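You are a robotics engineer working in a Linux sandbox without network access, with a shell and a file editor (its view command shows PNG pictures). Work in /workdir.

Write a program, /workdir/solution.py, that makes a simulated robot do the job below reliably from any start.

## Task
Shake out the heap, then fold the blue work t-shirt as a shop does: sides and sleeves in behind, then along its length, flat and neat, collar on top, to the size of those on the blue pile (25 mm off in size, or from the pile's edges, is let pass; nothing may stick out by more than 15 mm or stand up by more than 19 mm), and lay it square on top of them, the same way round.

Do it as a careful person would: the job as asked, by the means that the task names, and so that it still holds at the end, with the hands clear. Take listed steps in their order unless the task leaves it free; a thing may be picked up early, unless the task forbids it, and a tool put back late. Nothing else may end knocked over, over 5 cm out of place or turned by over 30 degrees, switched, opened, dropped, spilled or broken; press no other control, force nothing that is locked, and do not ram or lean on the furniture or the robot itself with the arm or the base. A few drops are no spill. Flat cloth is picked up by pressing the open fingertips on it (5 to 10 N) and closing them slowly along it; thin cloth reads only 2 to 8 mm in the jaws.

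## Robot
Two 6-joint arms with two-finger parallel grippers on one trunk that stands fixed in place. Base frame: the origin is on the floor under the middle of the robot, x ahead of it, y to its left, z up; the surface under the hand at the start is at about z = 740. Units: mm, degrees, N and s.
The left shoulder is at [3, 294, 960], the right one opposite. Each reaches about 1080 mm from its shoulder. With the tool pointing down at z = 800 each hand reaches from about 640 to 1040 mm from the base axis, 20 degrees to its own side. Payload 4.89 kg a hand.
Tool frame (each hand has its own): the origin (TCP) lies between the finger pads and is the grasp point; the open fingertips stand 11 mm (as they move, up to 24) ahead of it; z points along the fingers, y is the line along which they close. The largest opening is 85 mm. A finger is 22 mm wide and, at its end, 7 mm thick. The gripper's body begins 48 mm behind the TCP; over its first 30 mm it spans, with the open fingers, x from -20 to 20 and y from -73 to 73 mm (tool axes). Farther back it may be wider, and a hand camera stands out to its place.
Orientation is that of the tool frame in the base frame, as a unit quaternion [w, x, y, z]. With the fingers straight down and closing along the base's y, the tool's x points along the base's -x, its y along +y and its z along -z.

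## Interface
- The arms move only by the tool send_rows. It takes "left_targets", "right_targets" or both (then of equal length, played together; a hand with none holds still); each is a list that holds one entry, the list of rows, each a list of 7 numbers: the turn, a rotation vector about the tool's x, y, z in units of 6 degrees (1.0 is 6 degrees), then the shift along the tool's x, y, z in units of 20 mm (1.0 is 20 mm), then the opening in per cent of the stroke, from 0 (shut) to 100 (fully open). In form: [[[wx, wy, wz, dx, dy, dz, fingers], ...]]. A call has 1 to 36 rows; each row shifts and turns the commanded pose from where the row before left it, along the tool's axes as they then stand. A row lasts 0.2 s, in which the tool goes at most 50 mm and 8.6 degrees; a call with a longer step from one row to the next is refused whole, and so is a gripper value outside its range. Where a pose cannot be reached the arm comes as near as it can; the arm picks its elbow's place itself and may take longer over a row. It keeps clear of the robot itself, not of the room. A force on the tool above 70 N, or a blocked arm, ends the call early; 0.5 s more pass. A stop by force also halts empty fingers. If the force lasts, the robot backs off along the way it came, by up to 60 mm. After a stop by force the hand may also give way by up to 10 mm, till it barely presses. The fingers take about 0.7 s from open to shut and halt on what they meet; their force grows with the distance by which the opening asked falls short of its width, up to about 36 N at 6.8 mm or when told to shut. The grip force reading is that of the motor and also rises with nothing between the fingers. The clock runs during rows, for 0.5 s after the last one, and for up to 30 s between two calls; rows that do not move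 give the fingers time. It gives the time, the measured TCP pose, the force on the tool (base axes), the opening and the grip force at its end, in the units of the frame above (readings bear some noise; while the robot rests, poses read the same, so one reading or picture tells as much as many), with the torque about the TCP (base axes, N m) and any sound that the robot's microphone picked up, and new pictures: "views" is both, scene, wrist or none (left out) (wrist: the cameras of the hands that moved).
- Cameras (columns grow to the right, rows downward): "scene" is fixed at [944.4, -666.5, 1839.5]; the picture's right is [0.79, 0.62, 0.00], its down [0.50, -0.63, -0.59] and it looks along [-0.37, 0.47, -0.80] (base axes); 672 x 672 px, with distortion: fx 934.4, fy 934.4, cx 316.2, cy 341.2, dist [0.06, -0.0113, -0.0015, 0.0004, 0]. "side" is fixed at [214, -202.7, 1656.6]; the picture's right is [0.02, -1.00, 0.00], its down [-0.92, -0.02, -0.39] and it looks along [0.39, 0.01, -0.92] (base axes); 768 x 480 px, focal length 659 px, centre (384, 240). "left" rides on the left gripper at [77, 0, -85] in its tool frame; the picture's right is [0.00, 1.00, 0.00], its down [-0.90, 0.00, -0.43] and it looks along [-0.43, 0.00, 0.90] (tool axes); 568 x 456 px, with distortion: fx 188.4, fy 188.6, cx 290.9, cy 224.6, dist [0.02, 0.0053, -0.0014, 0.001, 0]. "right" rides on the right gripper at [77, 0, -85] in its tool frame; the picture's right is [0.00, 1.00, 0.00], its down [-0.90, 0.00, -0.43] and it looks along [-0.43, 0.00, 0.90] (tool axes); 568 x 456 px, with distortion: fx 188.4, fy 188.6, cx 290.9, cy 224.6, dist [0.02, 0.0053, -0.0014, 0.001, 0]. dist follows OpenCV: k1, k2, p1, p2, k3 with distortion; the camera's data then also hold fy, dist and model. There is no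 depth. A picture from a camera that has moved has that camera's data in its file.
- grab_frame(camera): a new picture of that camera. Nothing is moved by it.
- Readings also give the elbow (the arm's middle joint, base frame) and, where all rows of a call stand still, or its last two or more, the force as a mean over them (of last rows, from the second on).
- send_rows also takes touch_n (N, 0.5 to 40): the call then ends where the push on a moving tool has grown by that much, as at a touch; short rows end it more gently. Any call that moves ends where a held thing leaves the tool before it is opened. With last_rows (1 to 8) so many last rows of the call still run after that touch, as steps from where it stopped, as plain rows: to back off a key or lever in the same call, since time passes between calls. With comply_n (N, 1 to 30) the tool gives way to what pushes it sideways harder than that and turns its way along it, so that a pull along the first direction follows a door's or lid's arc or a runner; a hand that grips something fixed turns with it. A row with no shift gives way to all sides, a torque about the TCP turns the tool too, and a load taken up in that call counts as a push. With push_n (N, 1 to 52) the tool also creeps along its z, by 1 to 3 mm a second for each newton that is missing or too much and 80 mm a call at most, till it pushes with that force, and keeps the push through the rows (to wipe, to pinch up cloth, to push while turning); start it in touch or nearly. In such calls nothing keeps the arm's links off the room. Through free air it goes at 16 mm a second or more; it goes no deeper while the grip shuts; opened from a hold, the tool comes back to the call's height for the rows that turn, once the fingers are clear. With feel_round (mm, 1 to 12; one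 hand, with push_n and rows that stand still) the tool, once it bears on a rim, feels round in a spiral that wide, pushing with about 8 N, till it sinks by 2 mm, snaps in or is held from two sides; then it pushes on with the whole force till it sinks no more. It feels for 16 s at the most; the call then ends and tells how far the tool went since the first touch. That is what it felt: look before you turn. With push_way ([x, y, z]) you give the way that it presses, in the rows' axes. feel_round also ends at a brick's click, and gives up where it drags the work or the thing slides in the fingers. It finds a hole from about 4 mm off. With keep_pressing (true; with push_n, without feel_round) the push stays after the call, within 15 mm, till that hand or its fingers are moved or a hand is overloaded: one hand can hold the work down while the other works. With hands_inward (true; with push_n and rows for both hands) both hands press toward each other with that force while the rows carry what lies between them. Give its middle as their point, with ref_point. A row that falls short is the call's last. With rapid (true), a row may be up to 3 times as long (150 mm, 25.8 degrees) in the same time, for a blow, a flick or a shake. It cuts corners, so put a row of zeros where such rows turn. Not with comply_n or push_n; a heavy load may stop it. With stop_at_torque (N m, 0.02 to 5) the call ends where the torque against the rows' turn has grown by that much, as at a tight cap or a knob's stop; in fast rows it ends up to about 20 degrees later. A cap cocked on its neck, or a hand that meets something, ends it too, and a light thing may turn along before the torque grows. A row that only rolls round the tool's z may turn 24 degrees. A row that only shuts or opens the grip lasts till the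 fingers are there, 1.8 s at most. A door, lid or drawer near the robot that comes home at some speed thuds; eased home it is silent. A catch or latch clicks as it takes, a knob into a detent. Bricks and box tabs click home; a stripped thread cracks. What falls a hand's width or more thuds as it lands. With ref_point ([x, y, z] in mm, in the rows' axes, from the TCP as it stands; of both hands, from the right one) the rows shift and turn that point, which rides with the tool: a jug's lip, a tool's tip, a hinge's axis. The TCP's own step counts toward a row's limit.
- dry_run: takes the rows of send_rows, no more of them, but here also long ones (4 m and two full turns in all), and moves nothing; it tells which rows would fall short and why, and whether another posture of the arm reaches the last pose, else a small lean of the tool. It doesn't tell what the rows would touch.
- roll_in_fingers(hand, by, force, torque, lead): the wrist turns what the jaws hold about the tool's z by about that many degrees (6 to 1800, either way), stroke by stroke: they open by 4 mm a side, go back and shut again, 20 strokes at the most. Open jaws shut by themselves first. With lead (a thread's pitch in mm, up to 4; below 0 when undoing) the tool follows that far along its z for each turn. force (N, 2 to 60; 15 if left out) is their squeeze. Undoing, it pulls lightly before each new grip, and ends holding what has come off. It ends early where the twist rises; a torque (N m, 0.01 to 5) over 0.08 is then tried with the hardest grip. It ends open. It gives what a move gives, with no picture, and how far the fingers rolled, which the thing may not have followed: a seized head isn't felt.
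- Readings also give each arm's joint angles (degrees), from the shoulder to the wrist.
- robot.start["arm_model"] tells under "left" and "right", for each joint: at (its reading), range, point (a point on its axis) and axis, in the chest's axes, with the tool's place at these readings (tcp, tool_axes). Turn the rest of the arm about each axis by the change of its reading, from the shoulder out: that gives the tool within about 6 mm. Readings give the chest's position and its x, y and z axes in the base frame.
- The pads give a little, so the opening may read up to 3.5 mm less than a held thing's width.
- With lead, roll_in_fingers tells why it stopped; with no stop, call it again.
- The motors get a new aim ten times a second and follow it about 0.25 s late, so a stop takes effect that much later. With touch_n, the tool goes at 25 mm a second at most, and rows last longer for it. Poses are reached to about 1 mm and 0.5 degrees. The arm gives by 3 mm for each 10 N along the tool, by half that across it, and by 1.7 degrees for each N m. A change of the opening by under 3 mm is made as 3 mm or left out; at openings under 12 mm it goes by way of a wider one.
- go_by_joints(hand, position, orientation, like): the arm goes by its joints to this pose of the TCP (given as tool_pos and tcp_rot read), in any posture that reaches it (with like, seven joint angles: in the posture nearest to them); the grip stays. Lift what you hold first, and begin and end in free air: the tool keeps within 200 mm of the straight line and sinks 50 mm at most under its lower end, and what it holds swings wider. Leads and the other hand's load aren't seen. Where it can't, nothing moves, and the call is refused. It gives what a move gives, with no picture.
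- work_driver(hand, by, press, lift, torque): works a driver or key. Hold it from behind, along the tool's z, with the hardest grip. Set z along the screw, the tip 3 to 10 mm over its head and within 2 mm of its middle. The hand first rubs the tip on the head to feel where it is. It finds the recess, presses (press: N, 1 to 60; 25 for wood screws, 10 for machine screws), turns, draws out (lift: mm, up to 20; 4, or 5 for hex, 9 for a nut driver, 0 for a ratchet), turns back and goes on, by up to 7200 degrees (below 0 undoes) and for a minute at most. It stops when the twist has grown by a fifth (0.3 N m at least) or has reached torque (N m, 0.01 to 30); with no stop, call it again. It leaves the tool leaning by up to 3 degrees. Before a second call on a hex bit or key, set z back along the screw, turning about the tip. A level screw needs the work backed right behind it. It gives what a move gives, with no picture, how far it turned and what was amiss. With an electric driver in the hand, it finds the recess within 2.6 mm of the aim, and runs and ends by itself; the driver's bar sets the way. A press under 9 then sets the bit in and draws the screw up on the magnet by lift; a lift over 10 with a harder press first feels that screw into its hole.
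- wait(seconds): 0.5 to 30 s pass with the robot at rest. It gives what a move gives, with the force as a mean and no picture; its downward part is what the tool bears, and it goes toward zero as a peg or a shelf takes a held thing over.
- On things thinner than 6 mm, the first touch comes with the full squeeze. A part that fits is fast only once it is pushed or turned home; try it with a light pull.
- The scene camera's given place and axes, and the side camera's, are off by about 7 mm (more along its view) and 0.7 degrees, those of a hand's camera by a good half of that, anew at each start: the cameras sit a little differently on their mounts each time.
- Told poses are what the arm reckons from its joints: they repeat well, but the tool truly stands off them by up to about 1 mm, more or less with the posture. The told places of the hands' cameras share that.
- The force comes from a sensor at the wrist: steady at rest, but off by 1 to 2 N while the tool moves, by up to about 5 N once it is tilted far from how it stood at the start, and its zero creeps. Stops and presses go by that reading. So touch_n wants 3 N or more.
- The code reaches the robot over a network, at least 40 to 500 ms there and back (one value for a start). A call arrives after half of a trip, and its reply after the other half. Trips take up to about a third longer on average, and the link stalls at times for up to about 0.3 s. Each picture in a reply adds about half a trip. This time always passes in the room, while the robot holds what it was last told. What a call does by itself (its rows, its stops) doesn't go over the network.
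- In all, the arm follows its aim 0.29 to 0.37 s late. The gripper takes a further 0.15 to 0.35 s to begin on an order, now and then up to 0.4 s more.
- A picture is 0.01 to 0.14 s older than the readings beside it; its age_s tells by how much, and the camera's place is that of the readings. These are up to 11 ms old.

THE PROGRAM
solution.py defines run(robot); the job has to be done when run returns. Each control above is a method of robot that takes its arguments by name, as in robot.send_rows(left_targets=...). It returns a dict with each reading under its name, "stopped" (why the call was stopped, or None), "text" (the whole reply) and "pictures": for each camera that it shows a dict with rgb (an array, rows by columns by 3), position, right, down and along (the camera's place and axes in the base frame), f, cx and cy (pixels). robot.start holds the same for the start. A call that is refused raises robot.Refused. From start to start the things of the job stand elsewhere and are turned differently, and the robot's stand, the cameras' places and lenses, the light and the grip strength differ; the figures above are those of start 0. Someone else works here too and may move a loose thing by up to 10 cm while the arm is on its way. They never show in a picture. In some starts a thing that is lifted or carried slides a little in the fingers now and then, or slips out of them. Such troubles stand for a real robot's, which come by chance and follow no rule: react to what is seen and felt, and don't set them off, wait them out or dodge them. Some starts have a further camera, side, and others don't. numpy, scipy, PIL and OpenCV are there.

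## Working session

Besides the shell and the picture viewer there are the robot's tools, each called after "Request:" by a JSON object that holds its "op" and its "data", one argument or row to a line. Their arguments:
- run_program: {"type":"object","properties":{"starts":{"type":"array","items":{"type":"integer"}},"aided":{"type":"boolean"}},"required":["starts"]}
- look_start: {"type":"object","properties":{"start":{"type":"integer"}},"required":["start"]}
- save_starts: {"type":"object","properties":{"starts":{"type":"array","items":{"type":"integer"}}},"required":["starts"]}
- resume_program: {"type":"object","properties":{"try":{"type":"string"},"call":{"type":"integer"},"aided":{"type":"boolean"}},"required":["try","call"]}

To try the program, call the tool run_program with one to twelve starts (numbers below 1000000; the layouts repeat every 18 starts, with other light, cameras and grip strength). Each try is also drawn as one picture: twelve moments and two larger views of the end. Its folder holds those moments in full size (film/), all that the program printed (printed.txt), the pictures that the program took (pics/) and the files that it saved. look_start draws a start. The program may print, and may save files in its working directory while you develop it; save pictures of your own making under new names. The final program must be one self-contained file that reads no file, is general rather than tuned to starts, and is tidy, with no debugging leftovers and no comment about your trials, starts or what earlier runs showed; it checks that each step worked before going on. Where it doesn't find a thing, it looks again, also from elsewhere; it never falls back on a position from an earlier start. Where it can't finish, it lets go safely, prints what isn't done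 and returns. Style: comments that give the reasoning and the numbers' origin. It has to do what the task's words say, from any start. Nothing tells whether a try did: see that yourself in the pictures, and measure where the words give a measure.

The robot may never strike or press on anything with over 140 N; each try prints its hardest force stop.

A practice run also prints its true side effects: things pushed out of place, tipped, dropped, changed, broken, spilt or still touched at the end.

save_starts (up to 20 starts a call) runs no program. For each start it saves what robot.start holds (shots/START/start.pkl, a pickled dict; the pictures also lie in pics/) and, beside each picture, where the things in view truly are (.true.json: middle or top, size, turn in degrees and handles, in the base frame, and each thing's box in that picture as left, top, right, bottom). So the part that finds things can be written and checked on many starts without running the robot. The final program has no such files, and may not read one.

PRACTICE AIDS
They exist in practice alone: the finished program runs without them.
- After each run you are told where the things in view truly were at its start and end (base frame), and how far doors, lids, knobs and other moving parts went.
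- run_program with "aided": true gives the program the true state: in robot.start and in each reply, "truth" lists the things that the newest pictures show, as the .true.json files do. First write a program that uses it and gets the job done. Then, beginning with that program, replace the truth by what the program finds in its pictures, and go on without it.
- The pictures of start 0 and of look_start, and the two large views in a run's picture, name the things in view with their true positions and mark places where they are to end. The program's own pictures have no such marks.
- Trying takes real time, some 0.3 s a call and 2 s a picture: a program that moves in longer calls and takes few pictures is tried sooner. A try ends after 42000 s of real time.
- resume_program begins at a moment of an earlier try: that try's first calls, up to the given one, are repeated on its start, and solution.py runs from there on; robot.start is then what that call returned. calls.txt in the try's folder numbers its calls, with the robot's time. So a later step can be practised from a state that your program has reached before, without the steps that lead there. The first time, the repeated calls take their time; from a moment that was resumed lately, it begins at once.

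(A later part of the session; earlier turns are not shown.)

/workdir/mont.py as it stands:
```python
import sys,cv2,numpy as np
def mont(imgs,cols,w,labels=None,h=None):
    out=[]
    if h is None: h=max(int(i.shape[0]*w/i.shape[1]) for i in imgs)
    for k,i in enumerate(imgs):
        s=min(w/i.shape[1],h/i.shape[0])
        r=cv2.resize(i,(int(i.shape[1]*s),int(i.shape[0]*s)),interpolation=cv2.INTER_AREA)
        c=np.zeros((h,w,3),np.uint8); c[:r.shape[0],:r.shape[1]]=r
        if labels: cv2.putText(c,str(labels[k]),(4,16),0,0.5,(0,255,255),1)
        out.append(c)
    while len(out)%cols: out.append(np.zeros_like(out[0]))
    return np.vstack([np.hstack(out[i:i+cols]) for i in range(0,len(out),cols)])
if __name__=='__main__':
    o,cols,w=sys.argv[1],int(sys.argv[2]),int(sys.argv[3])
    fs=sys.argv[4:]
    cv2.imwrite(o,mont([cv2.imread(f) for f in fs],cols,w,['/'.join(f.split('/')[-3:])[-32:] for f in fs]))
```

Request:
{"op": "run_program", "data": {
  "starts": [0,1,3,4,12,17],
  "aided": true
}}

```text
start 0: the program ran to its end; ended at 247 s after 62 calls; force stops 0; side effects: none; picture: runs/023_start0/film.png
truly, at the start (base frame, mm): blue work t-shirt middle [522.0, -169.0, 780.0], its own corners (two of the hem, then the upper outer ends) [[414.0, -121.0, 742.0], [540.0, -155.0, 741.0], [390.0, -234.0, 741.0], [477.0, -79.0, 741.0]], the middle of its top edge [639.0, -238.0, 745.0], 13% lying open; folded blue work t-shirt middle [537.0, -450.0, 769.0], turned -95.0 degrees; folded blue work t-shirt middle [541.0, -464.0, 749.0], turned -98.0 degrees
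truly, at the end (base frame, mm): blue work t-shirt middle [477.0, -99.0, 750.0], its own corners (two of the hem, then the upper outer ends) [[771.0, -373.0, 745.0], [789.0, 98.0, 747.0], [374.0, 248.0, 744.0], [354.0, -426.0, 771.0]], the middle of its top edge [489.0, -96.0, 746.0], 65% lying open; folded blue work t-shirt middle [536.0, -450.0, 769.0], turned -95.0 degrees; folded blue work t-shirt middle [541.0, -464.0, 749.0], turned -98.0 degrees
Trying again: the cloth is no longer where it was seen.
Trying again: the cloth is no longer where it was seen.
Trying again: the cloth is no longer where it was seen.
Trying again: the cloth is no longer where it was seen.
Trying again: the cloth is no longer where it was seen.
Trying again: the cloth is no longer where it was seen.
Trying again: the cloth is no longer where it was seen.
Trying again: the cloth is no longer where it was seen.
Trying again: the cloth is no longer where it was seen.
Trying again: the cloth is no longer where it was seen.
Trying again: the cloth is no longer where it was seen.
['spread', 'shake_an', 'shake_an', 'lay_flat', 'put_down', 'lay_flat', 'put_down', 'lay_flat', 'put_down', 'lay_flat', 'put_down', 'lay_flat', 'put_down', 'lay_flat', 'put_down', 'lay_flat', 'put_down', 'lay_flat', 'put_down', 'lay_flat', 'put_down', 'lay_flat', 'put_down', 'lay_flat', 'put_down']

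start 1: the program ran to its end; ended at 302 s after 73 calls; force stops 0; side effects: none; picture: runs/023_start1/film.png
truly, at the start (base frame, mm): blue work t-shirt middle [704.0, 53.0, 780.0], its own corners (two of the hem, then the upper outer ends) [[587.0, 36.0, 742.0], [711.0, 74.0, 742.0], [628.0, -72.0, 741.0], [617.0, 105.0, 741.0]], the middle of its top edge [840.0, 58.0, 745.0], 13% lying open; folded blue work t-shirt middle [619.0, -309.0, 769.0], turned -92.0 degrees; folded blue work t-shirt middle [625.0, -320.0, 749.0], turned -94.0 degrees
truly, at the end (base frame, mm): blue work t-shirt middle [532.0, 222.0, 748.0], its own corners (two of the hem, then the upper outer ends) [[501.0, -145.0, 742.0], [570.0, -119.0, 742.0], [432.0, 392.0, 741.0], [612.0, 401.0, 745.0]], the middle of its top edge [529.0, 527.0, 742.0], 45% lying open; folded blue work t-shirt middle [619.0, -309.0, 769.0], turned -92.0 degrees; folded blue work t-shirt middle [625.0, -320.0, 749.0], turned -94.0 degrees
Trying again: the strip is no longer where it was seen.
Trying again: the strip is no longer where it was seen.
Trying again: the strip is no longer where it was seen.
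Trying again: the strip is no longer where it was seen.
Trying again: the strip is no longer where it was seen.
Trying again: the strip is no longer where it was seen.
Trying again: the strip is no longer where it was seen.
Trying again: the strip is no longer where it was seen.
Trying again: the strip is no longer where it was seen.
['spread', 'shake_an', 'shake_an', 'lay_flat', 'fold_sid', 'fold_len', 'put_down', 'fold_len', 'put_down', 'fold_len', 'put_down', 'fold_len', 'put_down', 'fold_len', 'put_down', 'fold_len', 'put_down', 'fold_len', 'put_down', 'fold_len', 'put_down', 'fold_len', 'put_down']

start 3: the program ran to its end; ended at 166 s after 54 calls; force stops 0; side effects: none; picture: runs/023_start3/film.png
truly, at the start (base frame, mm): blue work t-shirt middle [557.0, 41.0, 780.0], its own corners (two of the hem, then the upper outer ends) [[440.0, 61.0, 742.0], [570.0, 59.0, 742.0], [445.0, -54.0, 741.0], [490.0, 117.0, 741.0]], the middle of its top edge [687.0, 3.0, 745.0], 13% lying open; folded blue work t-shirt middle [555.0, -354.0, 769.0], turned -89.0 degrees; folded blue work t-shirt middle [561.0, -361.0, 749.0], turned -92.0 degrees
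truly, at the end (base frame, mm): blue work t-shirt middle [665.0, 185.0, 759.0], its own corners (two of the hem, then the upper outer ends) [[831.0, -80.0, 742.0], [667.0, 184.0, 746.0], [438.0, 269.0, 748.0], [635.0, 32.0, 741.0]], the middle of its top edge [752.0, 329.0, 743.0], 28% lying open; folded blue work t-shirt middle [555.0, -354.0, 769.0], turned -89.0 degrees; folded blue work t-shirt middle [561.0, -361.0, 749.0], turned -92.0 degrees
Trying again: the cloth slipped out of the right hand.
Trying again: the cloth is no longer where it was seen.
Trying again: the cloth is no longer where it was seen.
Trying again: the cloth is no longer where it was seen.
Trying again: the cloth is no longer where it was seen.
Trying again: the cloth is no longer where it was seen.
Trying again: the cloth is no longer where it was seen.
Trying again: the cloth is no longer where it was seen.
Trying again: the cloth is no longer where it was seen.
Trying again: the cloth is no longer where it was seen.
Trying again: the cloth is no longer where it was seen.
Trying again: the cloth is no longer where it was seen.
['spread', 'shake_an', 'put_down', 'spread', 'put_down', 'spread', 'put_down', 'spread', 'put_down', 'spread', 'put_down', 'spread', 'put_down', 'spread', 'put_down', 'spread', 'put_down', 'spread', 'put_down', 'spread', 'put_down', 'spread', 'put_down', 'spread', 'put_down']

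start 4: the program ran to its end; ended at 528 s after 135 calls; force stops 0; side effects: none; picture: runs/023_start4/film.png
truly, at the start (base frame, mm): blue work t-shirt middle [540.0, -84.0, 780.0], its own corners (two of the hem, then the upper outer ends) [[421.0, -80.0, 742.0], [550.0, -64.0, 741.0], [442.0, -194.0, 741.0], [463.0, -18.0, 741.0]], the middle of its top edge [674.0, -103.0, 745.0], 13% lying open; folded blue work t-shirt middle [496.0, -375.0, 769.0], turned -90.0 degrees; folded blue work t-shirt middle [502.0, -384.0, 749.0], turned -93.0 degrees
truly, at the end (base frame, mm): blue work t-shirt middle [428.0, -35.0, 757.0], its own corners (two of the hem, then the upper outer ends) [[428.0, -31.0, 755.0], [347.0, 366.0, 742.0], [534.0, -95.0, 766.0], [630.0, -271.0, 791.0]], the middle of its top edge [338.0, -308.0, 796.0], 35% lying open; folded blue work t-shirt middle [496.0, -375.0, 769.0], turned -90.0 degrees; folded blue work t-shirt middle [502.0, -384.0, 749.0], turned -93.0 degrees
Trying again: the cloth is no longer where it was seen.
Trying again: the cloth is no longer where it was seen.
Trying again: the cloth is no longer where it was seen.
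Trying again: the cloth is no longer where it was seen.
Trying again: the cloth is no longer where it was seen.
Trying again: the cloth is no longer where it was seen.
Trying again: the cloth is no longer where it was seen.
['spread', 'shake_an', 'lay_flat', 'spread', 'shake_an', 'shake_an', 'shake_an', 'spread', 'shake_an', 'shake_an', 'shake_an', 'spread', 'shake_an', 'shake_an', 'spread', 'put_down', 'spread', 'put_down', 'spread', 'put_down', 'spread', 'put_down', 'spread', 'put_down', 'spread', 'put_down', 'spread', 'put_down']

start 12: the program ran to its end; ended at 217 s after 54 calls; force stops 0; side effects: none; picture: runs/023_start12/film.png
truly, at the start (base frame, mm): blue work t-shirt middle [471.0, -233.0, 780.0], its own corners (two of the hem, then the upper outer ends) [[359.0, -273.0, 742.0], [474.0, -211.0, 742.0], [420.0, -371.0, 741.0], [376.0, -199.0, 741.0]], the middle of its top edge [603.0, -202.0, 745.0], 13% lying open; folded blue work t-shirt middle [446.0, -572.0, 769.0], turned -87.0 degrees; folded blue work t-shirt middle [451.0, -578.0, 749.0], turned -90.0 degrees
truly, at the end (base frame, mm): blue work t-shirt middle [619.0, -86.0, 745.0], its own corners (two of the hem, then the upper outer ends) [[907.0, -370.0, 742.0], [992.0, 70.0, 742.0], [491.0, 160.0, 749.0], [425.0, -285.0, 742.0]], the middle of its top edge [317.0, -32.0, 742.0], 89% lying open; folded blue work t-shirt middle [446.0, -572.0, 769.0], turned -87.0 degrees; folded blue work t-shirt middle [451.0, -578.0, 749.0], turned -90.0 degrees
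Trying again: no way that is clear of the furniture.
Trying again: no way that is clear of the furniture.
Trying again: no way that is clear of the furniture.
Trying again: no way that is clear of the furniture.
Trying again: the shirt's edge is not where it was seen.
Trying again: the shirt's edge is not where it was seen.
Trying again: the shirt's edge is not where it was seen.
Trying again: the shirt's edge is not where it was seen.
Trying again: the shirt's edge is not where it was seen.
Trying again: no way that is clear of the furniture.
['spread', 'shake_an', 'lay_flat', 'lay_flat', 'put_down', 'lay_flat', 'put_down', 'lay_flat', 'put_down', 'lay_flat', 'put_down', 'fold_sid', 'put_down', 'fold_sid', 'put_down', 'fold_sid', 'put_down', 'fold_sid', 'put_down', 'fold_sid', 'put_down', 'lay_flat', 'put_down']

start 17: the program ran to its end; ended at 277 s after 72 calls; force stops 0; side effects: none; picture: runs/023_start17/film.png
truly, at the start (base frame, mm): blue work t-shirt middle [664.0, 1.0, 780.0], its own corners (two of the hem, then the upper outer ends) [[557.0, 53.0, 742.0], [681.0, 14.0, 742.0], [529.0, -59.0, 741.0], [621.0, 93.0, 741.0]], the middle of its top edge [778.0, -72.0, 745.0], 13% lying open; folded blue work t-shirt middle [627.0, -258.0, 769.0], turned -99.0 degrees; folded blue work t-shirt middle [630.0, -268.0, 749.0], turned -102.0 degrees
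truly, at the end (base frame, mm): blue work t-shirt middle [537.0, 250.0, 748.0], its own corners (two of the hem, then the upper outer ends) [[482.0, -95.0, 767.0], [583.0, -91.0, 742.0], [467.0, 423.0, 741.0], [626.0, 426.0, 750.0]], the middle of its top edge [519.0, 559.0, 741.0], 49% lying open; folded blue work t-shirt middle [627.0, -258.0, 769.0], turned -99.0 degrees; folded blue work t-shirt middle [630.0, -268.0, 749.0], turned -102.0 degrees
Trying again: the strip is no longer where it was seen.
Trying again: the strip is no longer where it was seen.
Trying again: the strip is no longer where it was seen.
Trying again: the strip is no longer where it was seen.
Trying again: the strip is no longer where it was seen.
Trying again: the strip is no longer where it was seen.
Trying again: the strip is no longer where it was seen.
Trying again: the strip is no longer where it was seen.
Trying again: the strip is no longer where it was seen.
['spread', 'shake_an', 'shake_an', 'lay_flat', 'fold_sid', 'fold_len', 'put_down', 'fold_len', 'put_down', 'fold_len', 'put_down', 'fold_len', 'put_down', 'fold_len', 'put_down', 'fold_len', 'put_down', 'fold_len', 'put_down', 'fold_len', 'put_down', 'fold_len', 'put_down']
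```

```bash
cd /workdir; ls runs | tail -6; python v/end.py 023
```

```text
023_start0
023_start1
023_start12
023_start17
023_start3
023_start4
023_start0 top 22.0 mid [-90, 344, -29] neck [-79, 348, -33] corners [[203, 568, -32], [-249, 686, -34], [-209, -1, -25], [226, 97, -34]] own [[226, 97, -34], [203, 568, -32], [-223, 681, -35], [-184, 8, -8]]
023_start1 top -9.0 mid [-105, 528, -31] neck [-119, 832, -37] corners [[23, 179, -30], [-8, 823, -23], [-236, 807, -26], [-202, 158, -20]] own [[-124, 160, -37], [-56, 188, -37], [-211, 694, -38], [-32, 709, -34]]
023_start3 top 37.0 mid [119, 537, -20] neck [209, 679, -36] corners [[281, 266, -25], [174, 749, -24], [-118, 630, -16], [200, 283, -36]] own [[281, 269, -37], [121, 536, -33], [-106, 625, -31], [87, 385, -38]]
023_start4 top 37.0 mid [-68, 340, -22] neck [-158, 67, 17] corners [[146, 114, 7], [-122, 730, -32], [-153, 746, -26], [-165, 71, 20]] own [[-68, 344, -24], [-149, 741, -37], [38, 280, -13], [134, 104, 12]]
023_start12 top -3.0 mid [198, 476, -34] neck [-101, 546, -37] corners [[579, 613, -37], [55, 792, -30], [-87, 299, -29], [478, 181, -30]] own [[471, 178, -37], [579, 613, -37], [83, 729, -30], [-6, 288, -37]]
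023_start17 top -6.0 mid [-168, 488, -31] neck [-234, 790, -38] corners [[8, 175, -37], [-98, 794, -26], [-329, 767, -15], [-239, 108, -37]] own [[-169, 138, -12], [-70, 158, -37], [-265, 648, -38], [-108, 675, -29]]
```

View /workdir/v/e.png

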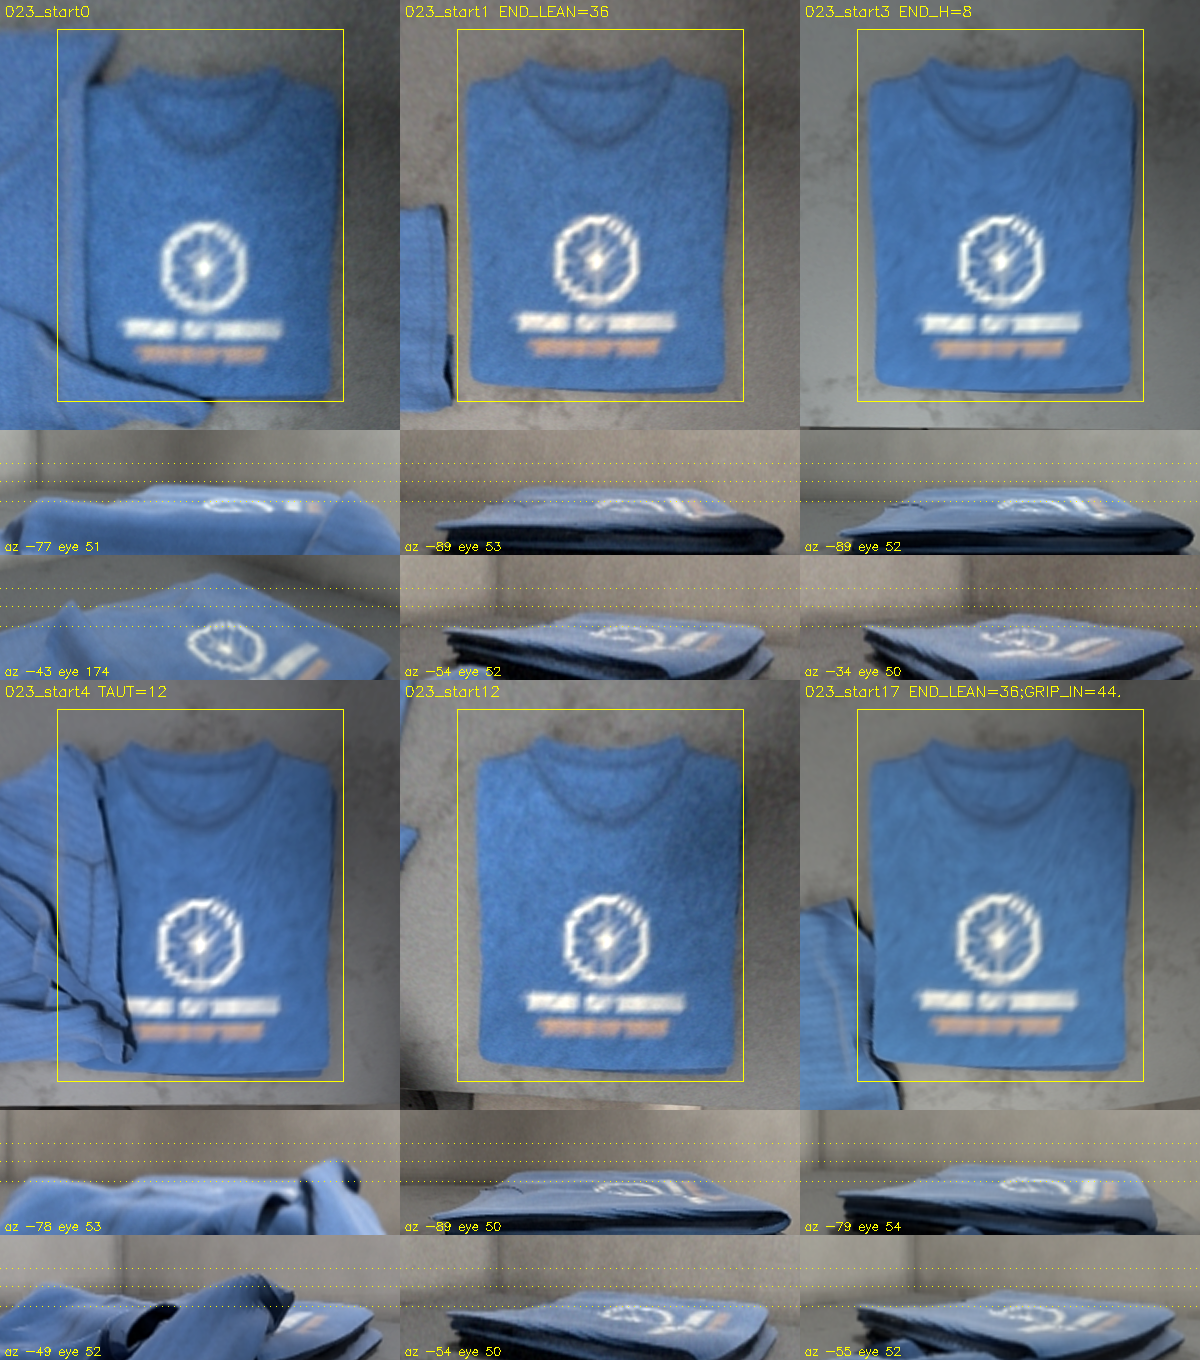

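```bash
cd /workdir && for s in 0 1 3 12; do echo "=== $s"; grep -B7 -m1 "===== put_down" runs/023_start$s/log.txt | cut -c1-260; done; echo; grep "=====\|OVERVIEW\|LOOSE" runs/023_start4/log.txt | head -14 | cut -c1-200; python mont.py v/a.png 5 340 $(ls runs/023_start4/look*.png | sed -n 3,7p) $(ls runs/023_start12/look*.png | sed -n 3,6p) $(ls runs/023_start0/look*.png | sed -n 5p) $(ls runs/023_start3/look*.png | sed -n 1,4p) $(ls runs/023_start1/look*.png | sed -n 7p)
```

```text
=== 0
===== lay_flat 03:36:24
HOVER {'left': (array([ 493.2, -267.4]), 132), 'right': (array([ 472.6, -687.2]), 42)}
  -- rows 12 {'room': 42, 'limits': 196, 'arms': 332} lean {'left': 7, 'right': 7}
     real 4 clock 102.3  
      left [ 461.9 -254.1   84.3] err [ 0.1 -2.1  1.3] F [0.0, 0.0, -0.3] w 44.4 0.1
      right [ 438.7 -691.5   84.3] err [ 0.9 -0.7  1.3] F [-0.1, 0.0, 0.0] w 44.0 0.1
      truth [[497, -711, 5], [515, -240, 7], [100, -90, 4], [80, -764, 31]] neck [ 215. -434.    6.] open 0.65 top 61.0
===== put_down 03:36:27
=== 1
===== fold_length 03:44:35
HOVER {'left': (array([ 108.4, -377.3]), 0), 'right': (array([ 238.4, -377.3]), 0)}
  -- rows 15 {'room': 124, 'limits': 79, 'arms': 55} lean {'left': 12, 'right': 7}
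     real 4 clock 177.8  
      left [  78.9 -359.    84.2] err [ 1.9 -0.1 -0.5] F [-0.4, 0.0, 0.0] w 44.0 0.1
      right [ 217.5 -402.5   85.9] err [2.1 0.4 1.9] F [0.0, -0.2, -0.3] w 44.0 0.0
      truth [[135, -687, 2], [204, -661, 2], [66, -150, 1], [246, -141, 5]] neck [163. -15.   2.] open 0.45 top 30.0
===== put_down 03:44:40
=== 3
      truth [[531, -505, 3], [270, -385, 10], [137, -59, 296], [317, -512, 1]] neck [ 182. -209.    2.] open 0.27 top 317.0
===== shake_and_lay 03:23:24
  -- rows 17 {'room': 115, 'limits': 84, 'arms': 416} lean {'left': 12, 'right': 12}
     real 24 clock 35.6 stopped in row 4 (right hand): the held thing left the tool; the commanded pose is now the measured one ['stopped in row 4 (right hand): the held thing left the tool; the commanded pose is now the measured one']
      left [171.6 -75.8 339. ] err [-138.4  117.1 -277. ] F [-0.3, 0.1, 0.0] w 3.5 36.3
      right [ 467.  -545.4  138.4] err [ 157.   261.6 -477.6] F [0.1, 0.3, 0.5] w 0.0 12.8
      truth [[540, -522, 2], [269, -383, 11], [157, -76, 334], [316, -510, 1]] neck [ 190. -200.    2.] open 0.26 top 355.0
===== put_down 03:23:48
=== 12
      right [ 218.9 -829.6  525.7] err [-0.1  0.4 -0.3] F [0.6, 0.3, 0.1] w 50.4 0.0
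      truth [[679, -648, 2], [764, -208, 2], [263, -118, 9], [197, -563, 2]] neck [  89. -310.    2.] open 0.89 top 36.0
OVERVIEW 5 corner [228. 278.] pile [ 440.8 -582.4] 2.2 344 273 area 301636.0 hem [array([982.,  72.]), array([ 900., -360.])]
===== lay_flat 03:34:09
HOVER {'left': (array([ 737.5, -217.3]), 124), 'right': (array([ 660.7, -621.5]), 34)}
  -- rows 15 {'room': -42, 'limits': 153, 'arms': 299} lean {'left': 24, 'right': 7}
     NEAR left rack row 14 ball 9 -42 [ 364.     4.2 1101.5]
===== put_down 03:34:09

OVERVIEW 1 corner [264. 442.] pile [ 484.5 -377.6] -0.1 342 273 area 35760.0 hem None
===== spread 03:16:46
LOOSE 2 99284.0 None
===== shake_and_lay 03:22:43
LOOSE 3 214136.0 [array([810., 238.]), array([ 804., -216.])]
OVERVIEW 4 corner [264. 442.] pile [ 484.2 -379.1] -0.7 342 270 area 232064.0 hem [array([792., 228.]), array([ 788., -216.])]
===== lay_flat 03:30:23
OVERVIEW 5 corner [264. 442.] pile [ 483.9 -373.2] -0.5 343 282 area 296456.0 hem None
===== spread 03:33:52
LOOSE 6 112252.0 None
===== shake_and_lay 03:37:46
LOOSE 7 123012.0 None
===== shake_and_lay 03:43:35
LOOSE 8 150312.0 None
```

View /workdir/v/a.png

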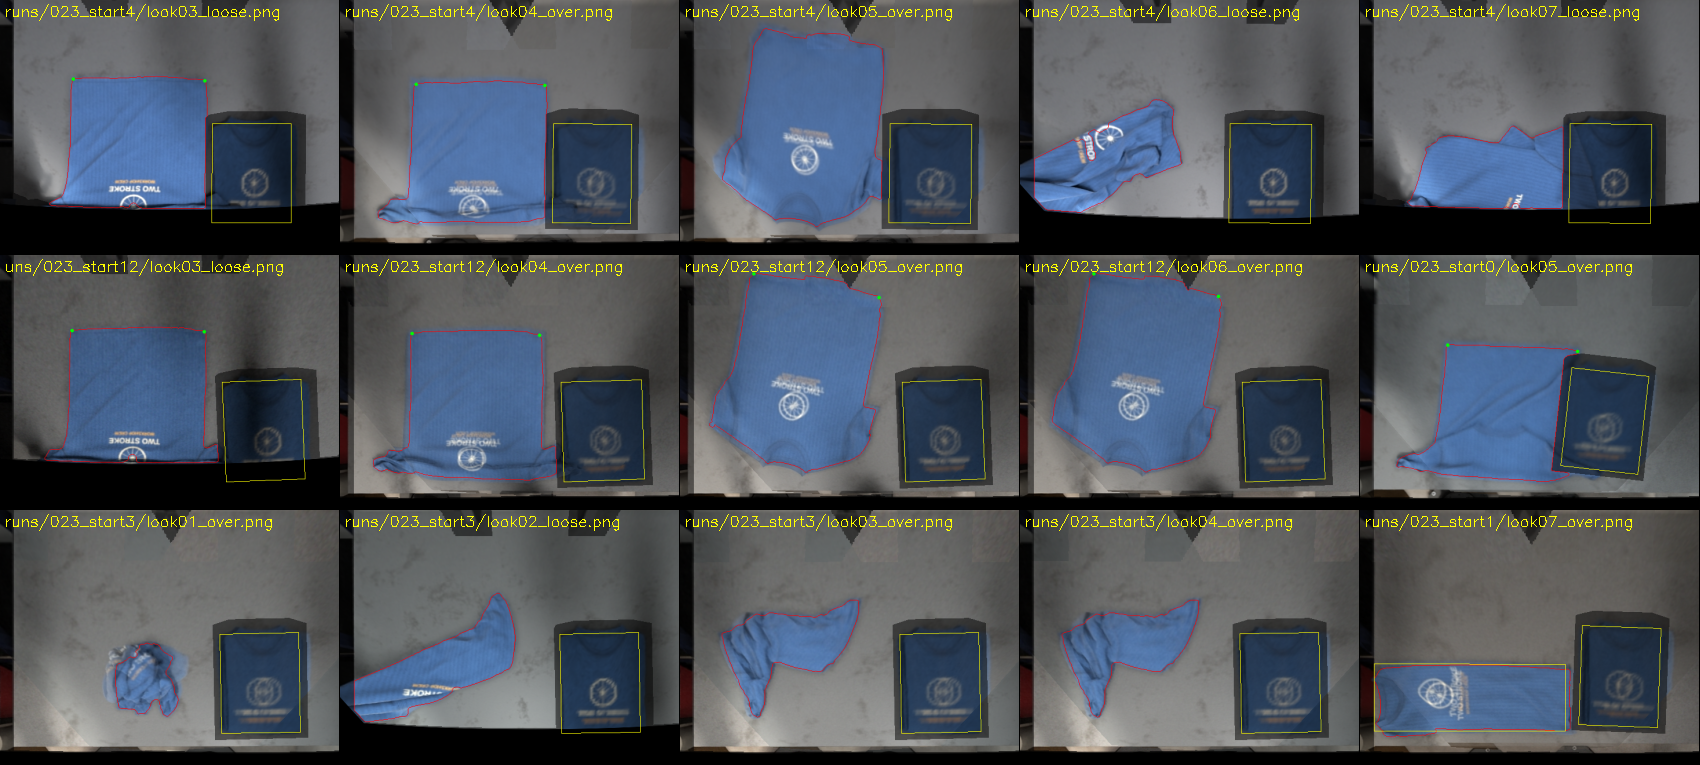

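```bash
cd /workdir && wc -l src/*.py && cat src/d_job.py
```

```text
  274 src/a_motion.py
  109 src/b_vision.py
  174 src/c_find.py
  365 src/d_job.py
    1 src/variants.py
   99 src/z_dev.py
 1022 total


# ---------------------------------------------------------------- handling cloth

PINCH = 44.0        # opening for a pinch: it gathers a pleat that holds, and takes little of the shirt's width
PRESS, PRESS_ROWS, CLOSE_ROWS = 9.0, 4, 4
LOOSE = 26.0
INSET = 20.0        # a pinch this far from an edge is safely on the cloth, and the rim is too short to flop over


class Handler:
    """Looks at the table, pinches cloth and carries it."""

    def __init__(self, robot):
        self.robot, self.arms = robot, Arms(robot)
        self.pile, self.table, self.holding = None, None, set()
        self.span, self.twist = 0.0, {}

    def spot(self, x, y):
        """A place on the table, from its near left corner."""
        return self.arms.corner + V([x, y])

    def go(self, *legs, **options):
        stopped = self.arms.move(*legs, **options)["stopped"]
        # Cloth reads 2 mm or more in the jaws, empty jaws under 1 mm.
        for hand in sorted(self.holding):
            if self.arms.width(hand) < 1.0:
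                raise Trouble(f"the cloth slipped out of the {hand} hand")
        if stopped and "touch_n" not in options:
            raise Trouble(stopped)

    def views(self, hands=HANDS, height=3.0):
        return [View(self.arms.last["pictures"][hand], own_outline(self.arms, hand), height) for hand in hands]

    def lookout(self, hand, x, y):
        """From here a camera sees the table from 245 mm nearer to 420 mm farther, clear of its own fingers.

        Where the arm does not reach so far, the hand stays back and leans more.
        """
        ways = [dict(p=at(self.spot(x - 11 * more, y), 526), axes=posture(0, 10 + more, 0), open=50) for more in (0, 5, 10)]
        return next((way for way in ways if self.arms.cost(hand, way["p"], way["axes"][None])[0] < 2), ways[-1])

    def find_room(self):
        """The start pictures show the table's left edge; a look from higher up then shows all of it."""
        self.arms.corner = V([160.0, find_table(self.views(height=0))[1]])
        self.go(dict(left=self.lookout("left", 240, -300), right=self.lookout("right", 240, -800)), look=True)
        self.arms.corner = find_table(self.views(height=0))
        self.table = polygon(self.spot(0, 0) + V([[-30, 0], [DEPTH, 0], [DEPTH, -WIDTH], [-30, -WIDTH]]))

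    def overview(self, shift=0):
        """Both cameras look at the whole table: finds the pile anew and gives the loose cloth."""
        self.go(dict(left=self.lookout("left", 219 + shift, -250), right=self.lookout("right", 219 + shift, -830)), look=True)
        # The pile's rounded rim shows 9 mm below its top.
        self.pile = find_pile(Cloth(self.views(["right"], PILE_TOP - 9), self.table), self.pile) or self.pile
        if self.pile is None:
            raise Trouble("the blue pile is not to be seen")
        return Cloth(self.views(), self.table, self.pile)

    def grip_axes(self, grips, turns):
        """Tool axes for pinches {hand: (point, roll)}: fingertips level, and as upright as reach allows."""
        axes, costs, balls = {}, {}, {}
        for hand, (point, wanted) in grips.items():
            turn, lean = V([(turn, lean) for turn in turns for lean in range(-36, 37, 6)]).T
            roll = wanted + turn
            axes[hand] = posture(roll, lean, roll)
            other = None if len(grips) == 2 else self.arms.shape(OTHER[hand])
            fingers = np.minimum(*[self.pile.beyond(point + s * 30 * axes[hand][:, :2, 1]) for s in (-1, 1)])
            costs[hand] = (self.arms.cost(hand, at(point, 3), axes[hand], other) + 1.5 * (lean / 12) ** 2
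                           + (wrap(roll) / 90) ** 2 + (wrap(turn, 180) / 45) ** 2
                           + (np.maximum(25 - fingers, 0) / 8) ** 2)
            balls[hand], radii, _ = arm_shape(hand, at(point, 3), axes[hand])
        if len(grips) == 1:
            return {hand: axes[hand][costs[hand].argmin()] for hand in grips}
        total = V([crowding(arms_gap(balls["right"], left, radii)) for left in balls["left"]])
        i, j = np.unravel_index((total + costs["left"][:, None] + costs["right"]).argmin(), total.shape)
        return dict(left=axes["left"][i], right=axes["right"][j])

    def over(self, points, axes, height):
        """A leg that puts the open fingertips so high over points; of a leaning pad, 22 mm wide, the lower corner."""
        return {hand: dict(p=at(point, height - TIP + 9 * np.hypot(*axes[hand][:2, 2]))
                           + (HOLD - finger_reach(PINCH)) * axes[hand][:, 2], axes=axes[hand], open=PINCH)
                for hand, point in points.items()}

    def hover(self, grips, turns=(0,)):
        """Brings the hands over their pinches, and gives their axes and the cloth as each sees it from close by."""
        axes = self.grip_axes(grips, turns)
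        # A little short of its point, each hand is farther from the other arm and from the end of its reach.
        short = {hand: grip[0] + 35 * unit(SHOULDER[hand][:2] - grip[0]) for hand, grip in grips.items()}
        self.go(self.over(short, axes, 85), look=True)
        near = {hand: np.linalg.norm(GRID - grip[0], axis=2) < 110 for hand, grip in grips.items()}
        return axes, {hand: Cloth(self.views([hand]), near[hand] & self.table, self.pile) for hand in grips}

    def pinch(self, points, axes, height=4.0):
        """Presses the open fingertips on the cloth with 7 N and closes them slowly along it."""
        self.go(self.over(points, axes, 50), self.over(points, axes, height + 10), self.over(points, axes, height))
        # The tool goes no deeper once the grip shuts, so the push is built up first.
        # Rows that only close would each wait for the fingers; 1 mm to and fro keeps the closing even.
        steps = [(1.0, 0)] * PRESS_ROWS + [(1 - i / CLOSE_ROWS, (-1) ** i) for i in range(1, CLOSE_ROWS + 1)] + [(0, 0)]
        rows = [[0, 0, 0, shift / 20, 0, 0, part * PINCH / 0.85] for part, shift in steps]
        self.arms.send(points, rows, push_n=PRESS)
        for _ in range(2):
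            if any(self.arms.width(h) > 8 and self.arms.last[h + "_grasp_force"] < 18 for h in points):
                self.arms.send(points, rows[-1:] * 3)
        self.holding |= set(points)
        for hand in points:
            if self.arms.width(hand) < 1.0:
                raise Trouble(f"the {hand} hand caught no cloth")
        middle, angle, self.span = self.grip_line()
        self.twist = {hand: wrap(roll_of(self.arms.axes(hand)) - angle) for hand in HANDS}

    def pinch_tips(self, tips):
        """Pinches ends of the cloth {hand: (end, way out)}, after a second look from close by."""
        axes, close = self.hover({hand: (end - INSET * out, heading(out) + 90) for hand, (end, out) in tips.items()},
                                 turns=[half + turn for half in (0, 180) for turn in (0, -22, 22, -45, 45)])
        points = {}
        for hand, (end, out) in tips.items():
            cloth = close[hand]
            if cloth.area < 600:
                raise Trouble("the cloth is no longer where it was seen")
            seen, way = cloth.tip(cloth.points @ out - np.linalg.norm(cloth.points - end, axis=1) / 3)
            if np.linalg.norm(seen - end) > 40:
                raise Trouble("the cloth is no longer where it was seen")
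            points[hand] = seen - INSET * unit(out + way)
        self.pinch(points, axes)

    def grip_line(self):
        """The middle between the hands, the heading from the right one to the left one, and their distance."""
        left, right = self.arms.pos("left"), self.arms.pos("right")
        return (left + right)[:2] / 2, heading(left - right), float(np.linalg.norm(left - right))

    def line(self, middle, height, angle=90.0, **leg):
        """A leg with both hands on a level line, each keeping its roll to the cloth and its fingers off the pile."""
        for hand, side in zip(HANDS, (1, -1)):
            point = middle + side * self.span / 2 * towards(angle)
            floor = PILE_TOP + 6 if self.pile.beyond(point) < 15 else 0
            leg[hand] = dict(p=at(point, max(height, floor)), roll=wrap(self.twist[hand] + angle))
        return leg

    def stretch(self, most):
        """Draws the hands apart till the cloth between them pulls with 3 N."""
        middle, angle, span = self.grip_line()
        step = np.append(towards(angle), 0) * max(most - span, 4) / 2
        self.go({hand: dict(p=self.arms.pos(hand) + side * step, axes=self.arms.axes(hand))
                 for hand, side in zip(HANDS, (1, -1))}, touch_n=3)
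        self.span = self.grip_line()[2]

    def release(self, hands, way=(0, 0), then=None, look=False):
        """Opens, draws the fingers out of the cloth along a level way and rises."""
        self.holding -= set(hands)
        legs = [{hand: dict(p=self.arms.pos(hand) + np.append(way, rise), axes=self.arms.axes(hand), open=opening)
                 for hand in hands} for rise, opening in ((40, LOOSE), (110, 45))]
        # Opened wide at once, the inner finger would push a ridge into the cloth.
        self.go(dict({hand: dict(open=LOOSE) for hand in hands}, rows=4), dict(legs[0], step=20), legs[1],
                *[then] if then else [], look=look)

    def put_down(self):
        """After trouble: lays what is still held on the free part of the table and opens both hands."""
        held = [hand for hand in self.holding if self.arms.width(hand) >= 1.0 and self.arms.pos(hand)[2] > TOP + 90]
        self.holding = set()
        if len(held) < 2:
            self.release([hand for hand in HANDS if hand not in held])
        if held:
            aside = dict(left=self.lookout("left", 219, -110), right=self.lookout("right", 219, -900))
            lanes = dict(left=-220, right=-540)
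            self.go(*[dict(aside, **{hand: dict(p=at(self.spot(x, lanes[hand]), height), roll=0) for hand in held})
                      for x, height in ((470, 480), (130, 60))])
            self.release(held)


# ---------------------------------------------------------------- the job

END_H, END_LEAN, DRAG, TAUT = 14, 0, 0, 4
STRIP = 250.0       # width after the side folds; hanging for the last fold widens the shoulders to the pile's width
GRIP_IN = 50.0      # the last fold's pinches lie this far inside the strip's edges, on the folded-in sides
FOLD_AT = 120.0     # and this far beyond the print's middle, which gives the pile's length


class Job(Handler):

    def spread(self, start):
        """Finds the two sleeves, shakes the shirt out by them and lays it down with the hem away from the robot.

        Hanging from a sleeve, the lowest part is the other sleeve or the far corner of the hem. Held by that as
        well and laid down, either the hem lies open or the other sleeve sticks out ahead.
        """
        self.pinch_tips(dict(left=start))
        anchor = self.spot(150, -60)
        self.go(dict(left=dict(p=at(self.arms.pos("left"), 130)), right=self.lookout("right", 219, -900)),
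                dict(left=dict(p=at(self.spot(400, -540), 766), roll=0)), dict(left={}, rows=2),
                dict(left=dict(p=at(self.spot(360, -480), 666))),
                dict(left=dict(p=at(anchor, 306)), right=self.lookout("right", 300, -600)), look=True)
        cloth = self.loose_cloth()
        end = cloth.tip(cloth.points @ unit(self.spot(400, -540) - anchor))
        for _ in range(3):
            self.pinch_tips(dict(right=end))
            self.shake_and_lay()
            cloth = self.loose_cloth()
            end = cloth.tip(cloth.points @ towards(-20))
            if find_hem(cloth):
                break
        self.release(["left"])

    def loose_cloth(self):
        cloth = Cloth(self.views(["right"]), self.table, self.pile)
        if cloth.area < 15000:
            raise Trouble("too little of the shirt is to be seen")
        return cloth

    def shake_and_lay(self):
        middle, high = self.spot(310, -500), 616
        # The pinches are at least as far apart along the cloth as they are now.
        self.span, self.twist = self.grip_line()[2] - 20, dict(left=-90, right=-90)
        self.go(dict(right=dict(p=at(self.arms.pos("right"), 80))), self.line(middle, high))
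        self.stretch(770)
        self.span -= 30
        strokes = [self.line(middle + (35 * s, 0), high + 40 * s, step=130) for s in (1, -1, 1, -1)]
        self.go(self.line(middle, high), *[leg for stroke in strokes for leg in (stroke, dict(rows=1))],
                self.line(middle, high), rapid=True)
        self.span += 24
        y = -self.span / 2
        self.go(*[self.line(self.spot(x, y - aside), height) for x, aside, height in ((590, 190, 556), (320, 145, 276), (85, 100, 40))])
        self.release(["right"], then=dict(right=self.lookout("right", 340, -520)), look=True)

    def flat_place(self):
        """Where the neck is to lie and the heading of the hem from it, so that both hands reach the hem."""
        def effort(place):
            body = Rect(place[0] + LENGTH / 2 * towards(place[1]), -towards(place[1]), LENGTH, HEM)
            hem = [("left", -HEM / 2), ("right", HEM / 2), ("right", STRIP / 2)]
            total = sum(self.arms.effort(hand, at(body.point(INSET - LENGTH / 2, aside), 6)) for hand, aside in hem)
            # For the side folds the left hand has to get under the right arm.
            (near, radii, _), (far, _, _) = [arm_shape(hand, at(body.point(side * 300, STRIP / 2), 60), posture(place[1])[None])
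                                             for hand, side in zip(HANDS, (1, -1))]
            usual = np.linalg.norm(place[0] - self.spot(50, -370 - 2 * place[1]))
            return total + crowding(arms_gap(near, far[0], radii))[0] + (place[1] / 8) ** 2 + (usual / 30) ** 2
        # The shirt has to hang in front of the robot's beam, which ends at x = 165.
        return min(((self.spot(x, y - 2 * angle), angle) for x in range(0, 121, 15) for y in (-370, -340)
                    for angle in range(0, -21, -5) if self.spot(x, 0)[0] > 275 or x == 120), key=effort)

    def lay_flat(self, hem):
        """Hangs the shirt from the hem's corners and lays it down collar first, which draws it smooth."""
        ahead = -across(unit(hem[0] - hem[1]))
        self.pinch_tips({hand: (end, unit(ahead + side * across(ahead))) for hand, end, side in zip(HANDS, hem, (1, -1))})
        middle, angle, _ = self.grip_line()
        neck, way = self.flat_place()
        start = max(-90, 235 - neck[0])

        def above(along, height):
            return self.line(neck + along * towards(way), height, way + 90)
        self.go(self.line(middle - 20 * ahead, 96, angle), above(start + 100, 676), above(start, 676))
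        self.stretch(HEM)
        self.go(above(10, 616), above(LENGTH - 65, 46), above(LENGTH - 25, 6))
        self.release(HANDS)

    def fold_sides(self, cloth, body):
        """Lifts the shirt by its right fold line, so that this side hangs behind, and lays it down in an S.

        The left side lands first, on the way out; the way back lays the chest over it and the right side under it.
        """
        ends = dict(left=(body.point(LENGTH / 2 - 16, STRIP / 2 + 2), body.axis),
                    right=(body.point(-LENGTH / 2, STRIP / 2 + 2), -body.axis))
        axes, close = self.hover({hand: (end - INSET * out, heading(-body.axis)) for hand, (end, out) in ends.items()})
        points = {}
        for hand, (end, out) in ends.items():
            gap = close[hand].edge(end - 45 * out, out, 90)[0] - 45
            if not abs(gap) < 35:
                raise Trouble("the shirt's edge is not where it was seen")
            points[hand] = end + (gap - INSET) * out
        self.pinch(points, axes, 3.0)
        middle, angle, span = self.grip_line()
        angle %= 360
        # The pinches draw some cloth in, and 12 mm more make the line taut.
        self.span = span + 12
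        # The hem is to end 12 mm short of the pile, with the left hand still over the table.
        left = min(self.pile.corners()[:, 1].max() + 12 + INSET + self.span, self.spot(0, -20)[1])
        end = V([self.spot(55, 0)[0], min(max(left, self.spot(0, -80)[1]), self.spot(0, -20)[1]) - self.span / 2])
        inward = -across(body.axis)
        turn, low = STRIP + 6, STRIP - 4
        hang = end + (turn + low - 495, 0)
        centre = middle + STRIP / 2 * inward

        def lifted(point, height, part, **leg):
            return self.line(point, height, angle + part * (90 - angle), **leg)

        def laid(ahead, height, **leg):
            return self.line(end + (ahead, 0), height, **leg)
        self.go(lifted(middle, 36, 0, step=20), lifted(middle + 60 * inward + 30 * body.axis, 156, 0.09, step=30),
                lifted(centre + 0.22 * (hang - centre), 306, 0.33, step=35),
                lifted(centre + 0.65 * (hang - centre), 456, 0.67, step=35), lifted(hang, 526, 1, step=25), dict(rows=4))
        self.go(self.line(hang, 490, step=20), laid(turn, low, step=30), laid(turn - 50, low - 15, step=25),
                laid(20, 30, step=30), laid(0, 6, step=15))
        self.release(HANDS, way=(-20, 0))

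    def fold_length(self, cloth, strip):
        """Lifts the strip by its fold line, so that the hem's end hangs behind, and lays both halves on the pile."""
        along = LENGTH / 2 - PRINT - FOLD_AT
        points = {}
        for hand, side in zip(HANDS, (1, -1)):
            out = side * across(strip.axis)
            reach = cloth.edge(strip.point(along + np.linspace(-30, 30, 7)), out, 200)
            if np.isnan(reach).all():
                raise Trouble("the strip's edge is not to be seen")
            points[hand] = strip.point(along) + (np.nanmedian(reach) - GRIP_IN) * out
        # The cameras stand out on the hands' outer sides, so that the hands can lean together.
        axes, close = self.hover({hand: (points[hand], heading(strip.axis) - 90) for hand in HANDS})
        for hand, side in zip(HANDS, (1, -1)):
            if not abs(close[hand].edge(points[hand], side * across(strip.axis), 90)[0] - GRIP_IN) < 20:
                raise Trouble("the strip is no longer where it was seen")
        self.pinch(points, axes, 6.0)
        middle, angle, span = self.grip_line()
        angle %= 360
        self.span = span + TAUT
        pile = self.pile
        square = heading(pile.axis) + 90
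        length = PRINT + FOLD_AT

        def lifted(point, height, part, **leg):
            return self.line(point, height, angle + part * (square - angle), **leg)

        def laid(ahead, height, **leg):
            return self.line(pile.point(ahead + 7 - pile.length / 2), PILE_TOP + height, square, **leg)
        hang = pile.point(length - 13 - pile.length / 2)
        self.go(lifted(middle, 40, 0, step=20), lifted(middle, 230, 0, step=35),
                lifted(middle + 0.15 * (hang - middle), 420, 0.28, step=35),
                lifted(middle + 0.78 * (hang - middle), 430, 0.8, step=35),
                laid(length - 20 + DRAG, length + 2, step=20), dict(rows=3))
        last = laid(0, END_H, step=15)
        if END_LEAN:
            for hand in HANDS:
                last[hand]["axes"] = posture(last[hand]["roll"], END_LEAN, heading(pile.axis))
        self.go(laid(length - 55 + DRAG, length - 40, step=20), laid(175 + DRAG, 183, step=30), laid(42 + DRAG, 45, step=30), last)
        self.release(HANDS, way=-20 * pile.axis, then=dict(left=self.lookout("left", 219, -250)))

    def next_step(self, cloth):
        """Does what the shirt's present state calls for; True once it has been laid on the pile."""
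        if cloth.area < 15000:
            raise Trouble("the shirt is not to be seen")
        strip, hem = find_strip(cloth), find_hem(cloth)
        body = hem and find_flat(cloth, hem)
        if strip:
            self.fold_length(cloth, strip)
            return True
        if body and cloth.print_centre(cloth.mask) is not None:
            self.fold_sides(cloth, body)
        elif body:
            # It lies on its face: starting from the sleeve on the right turns it over.
            self.spread(cloth.tip(cloth.points @ towards(-105)))
        elif hem:
            self.lay_flat(hem)
        else:
            self.spread(find_lobe(cloth))
        return False

    def work(self):
        self.find_room()
        for _ in range(12):
            try:
                if self.next_step(self.overview()):
                    return
            except Trouble as trouble:
                print(f"Trying again: {trouble}.")
                self.put_down()


def run(robot):
    Job(robot).work()
```

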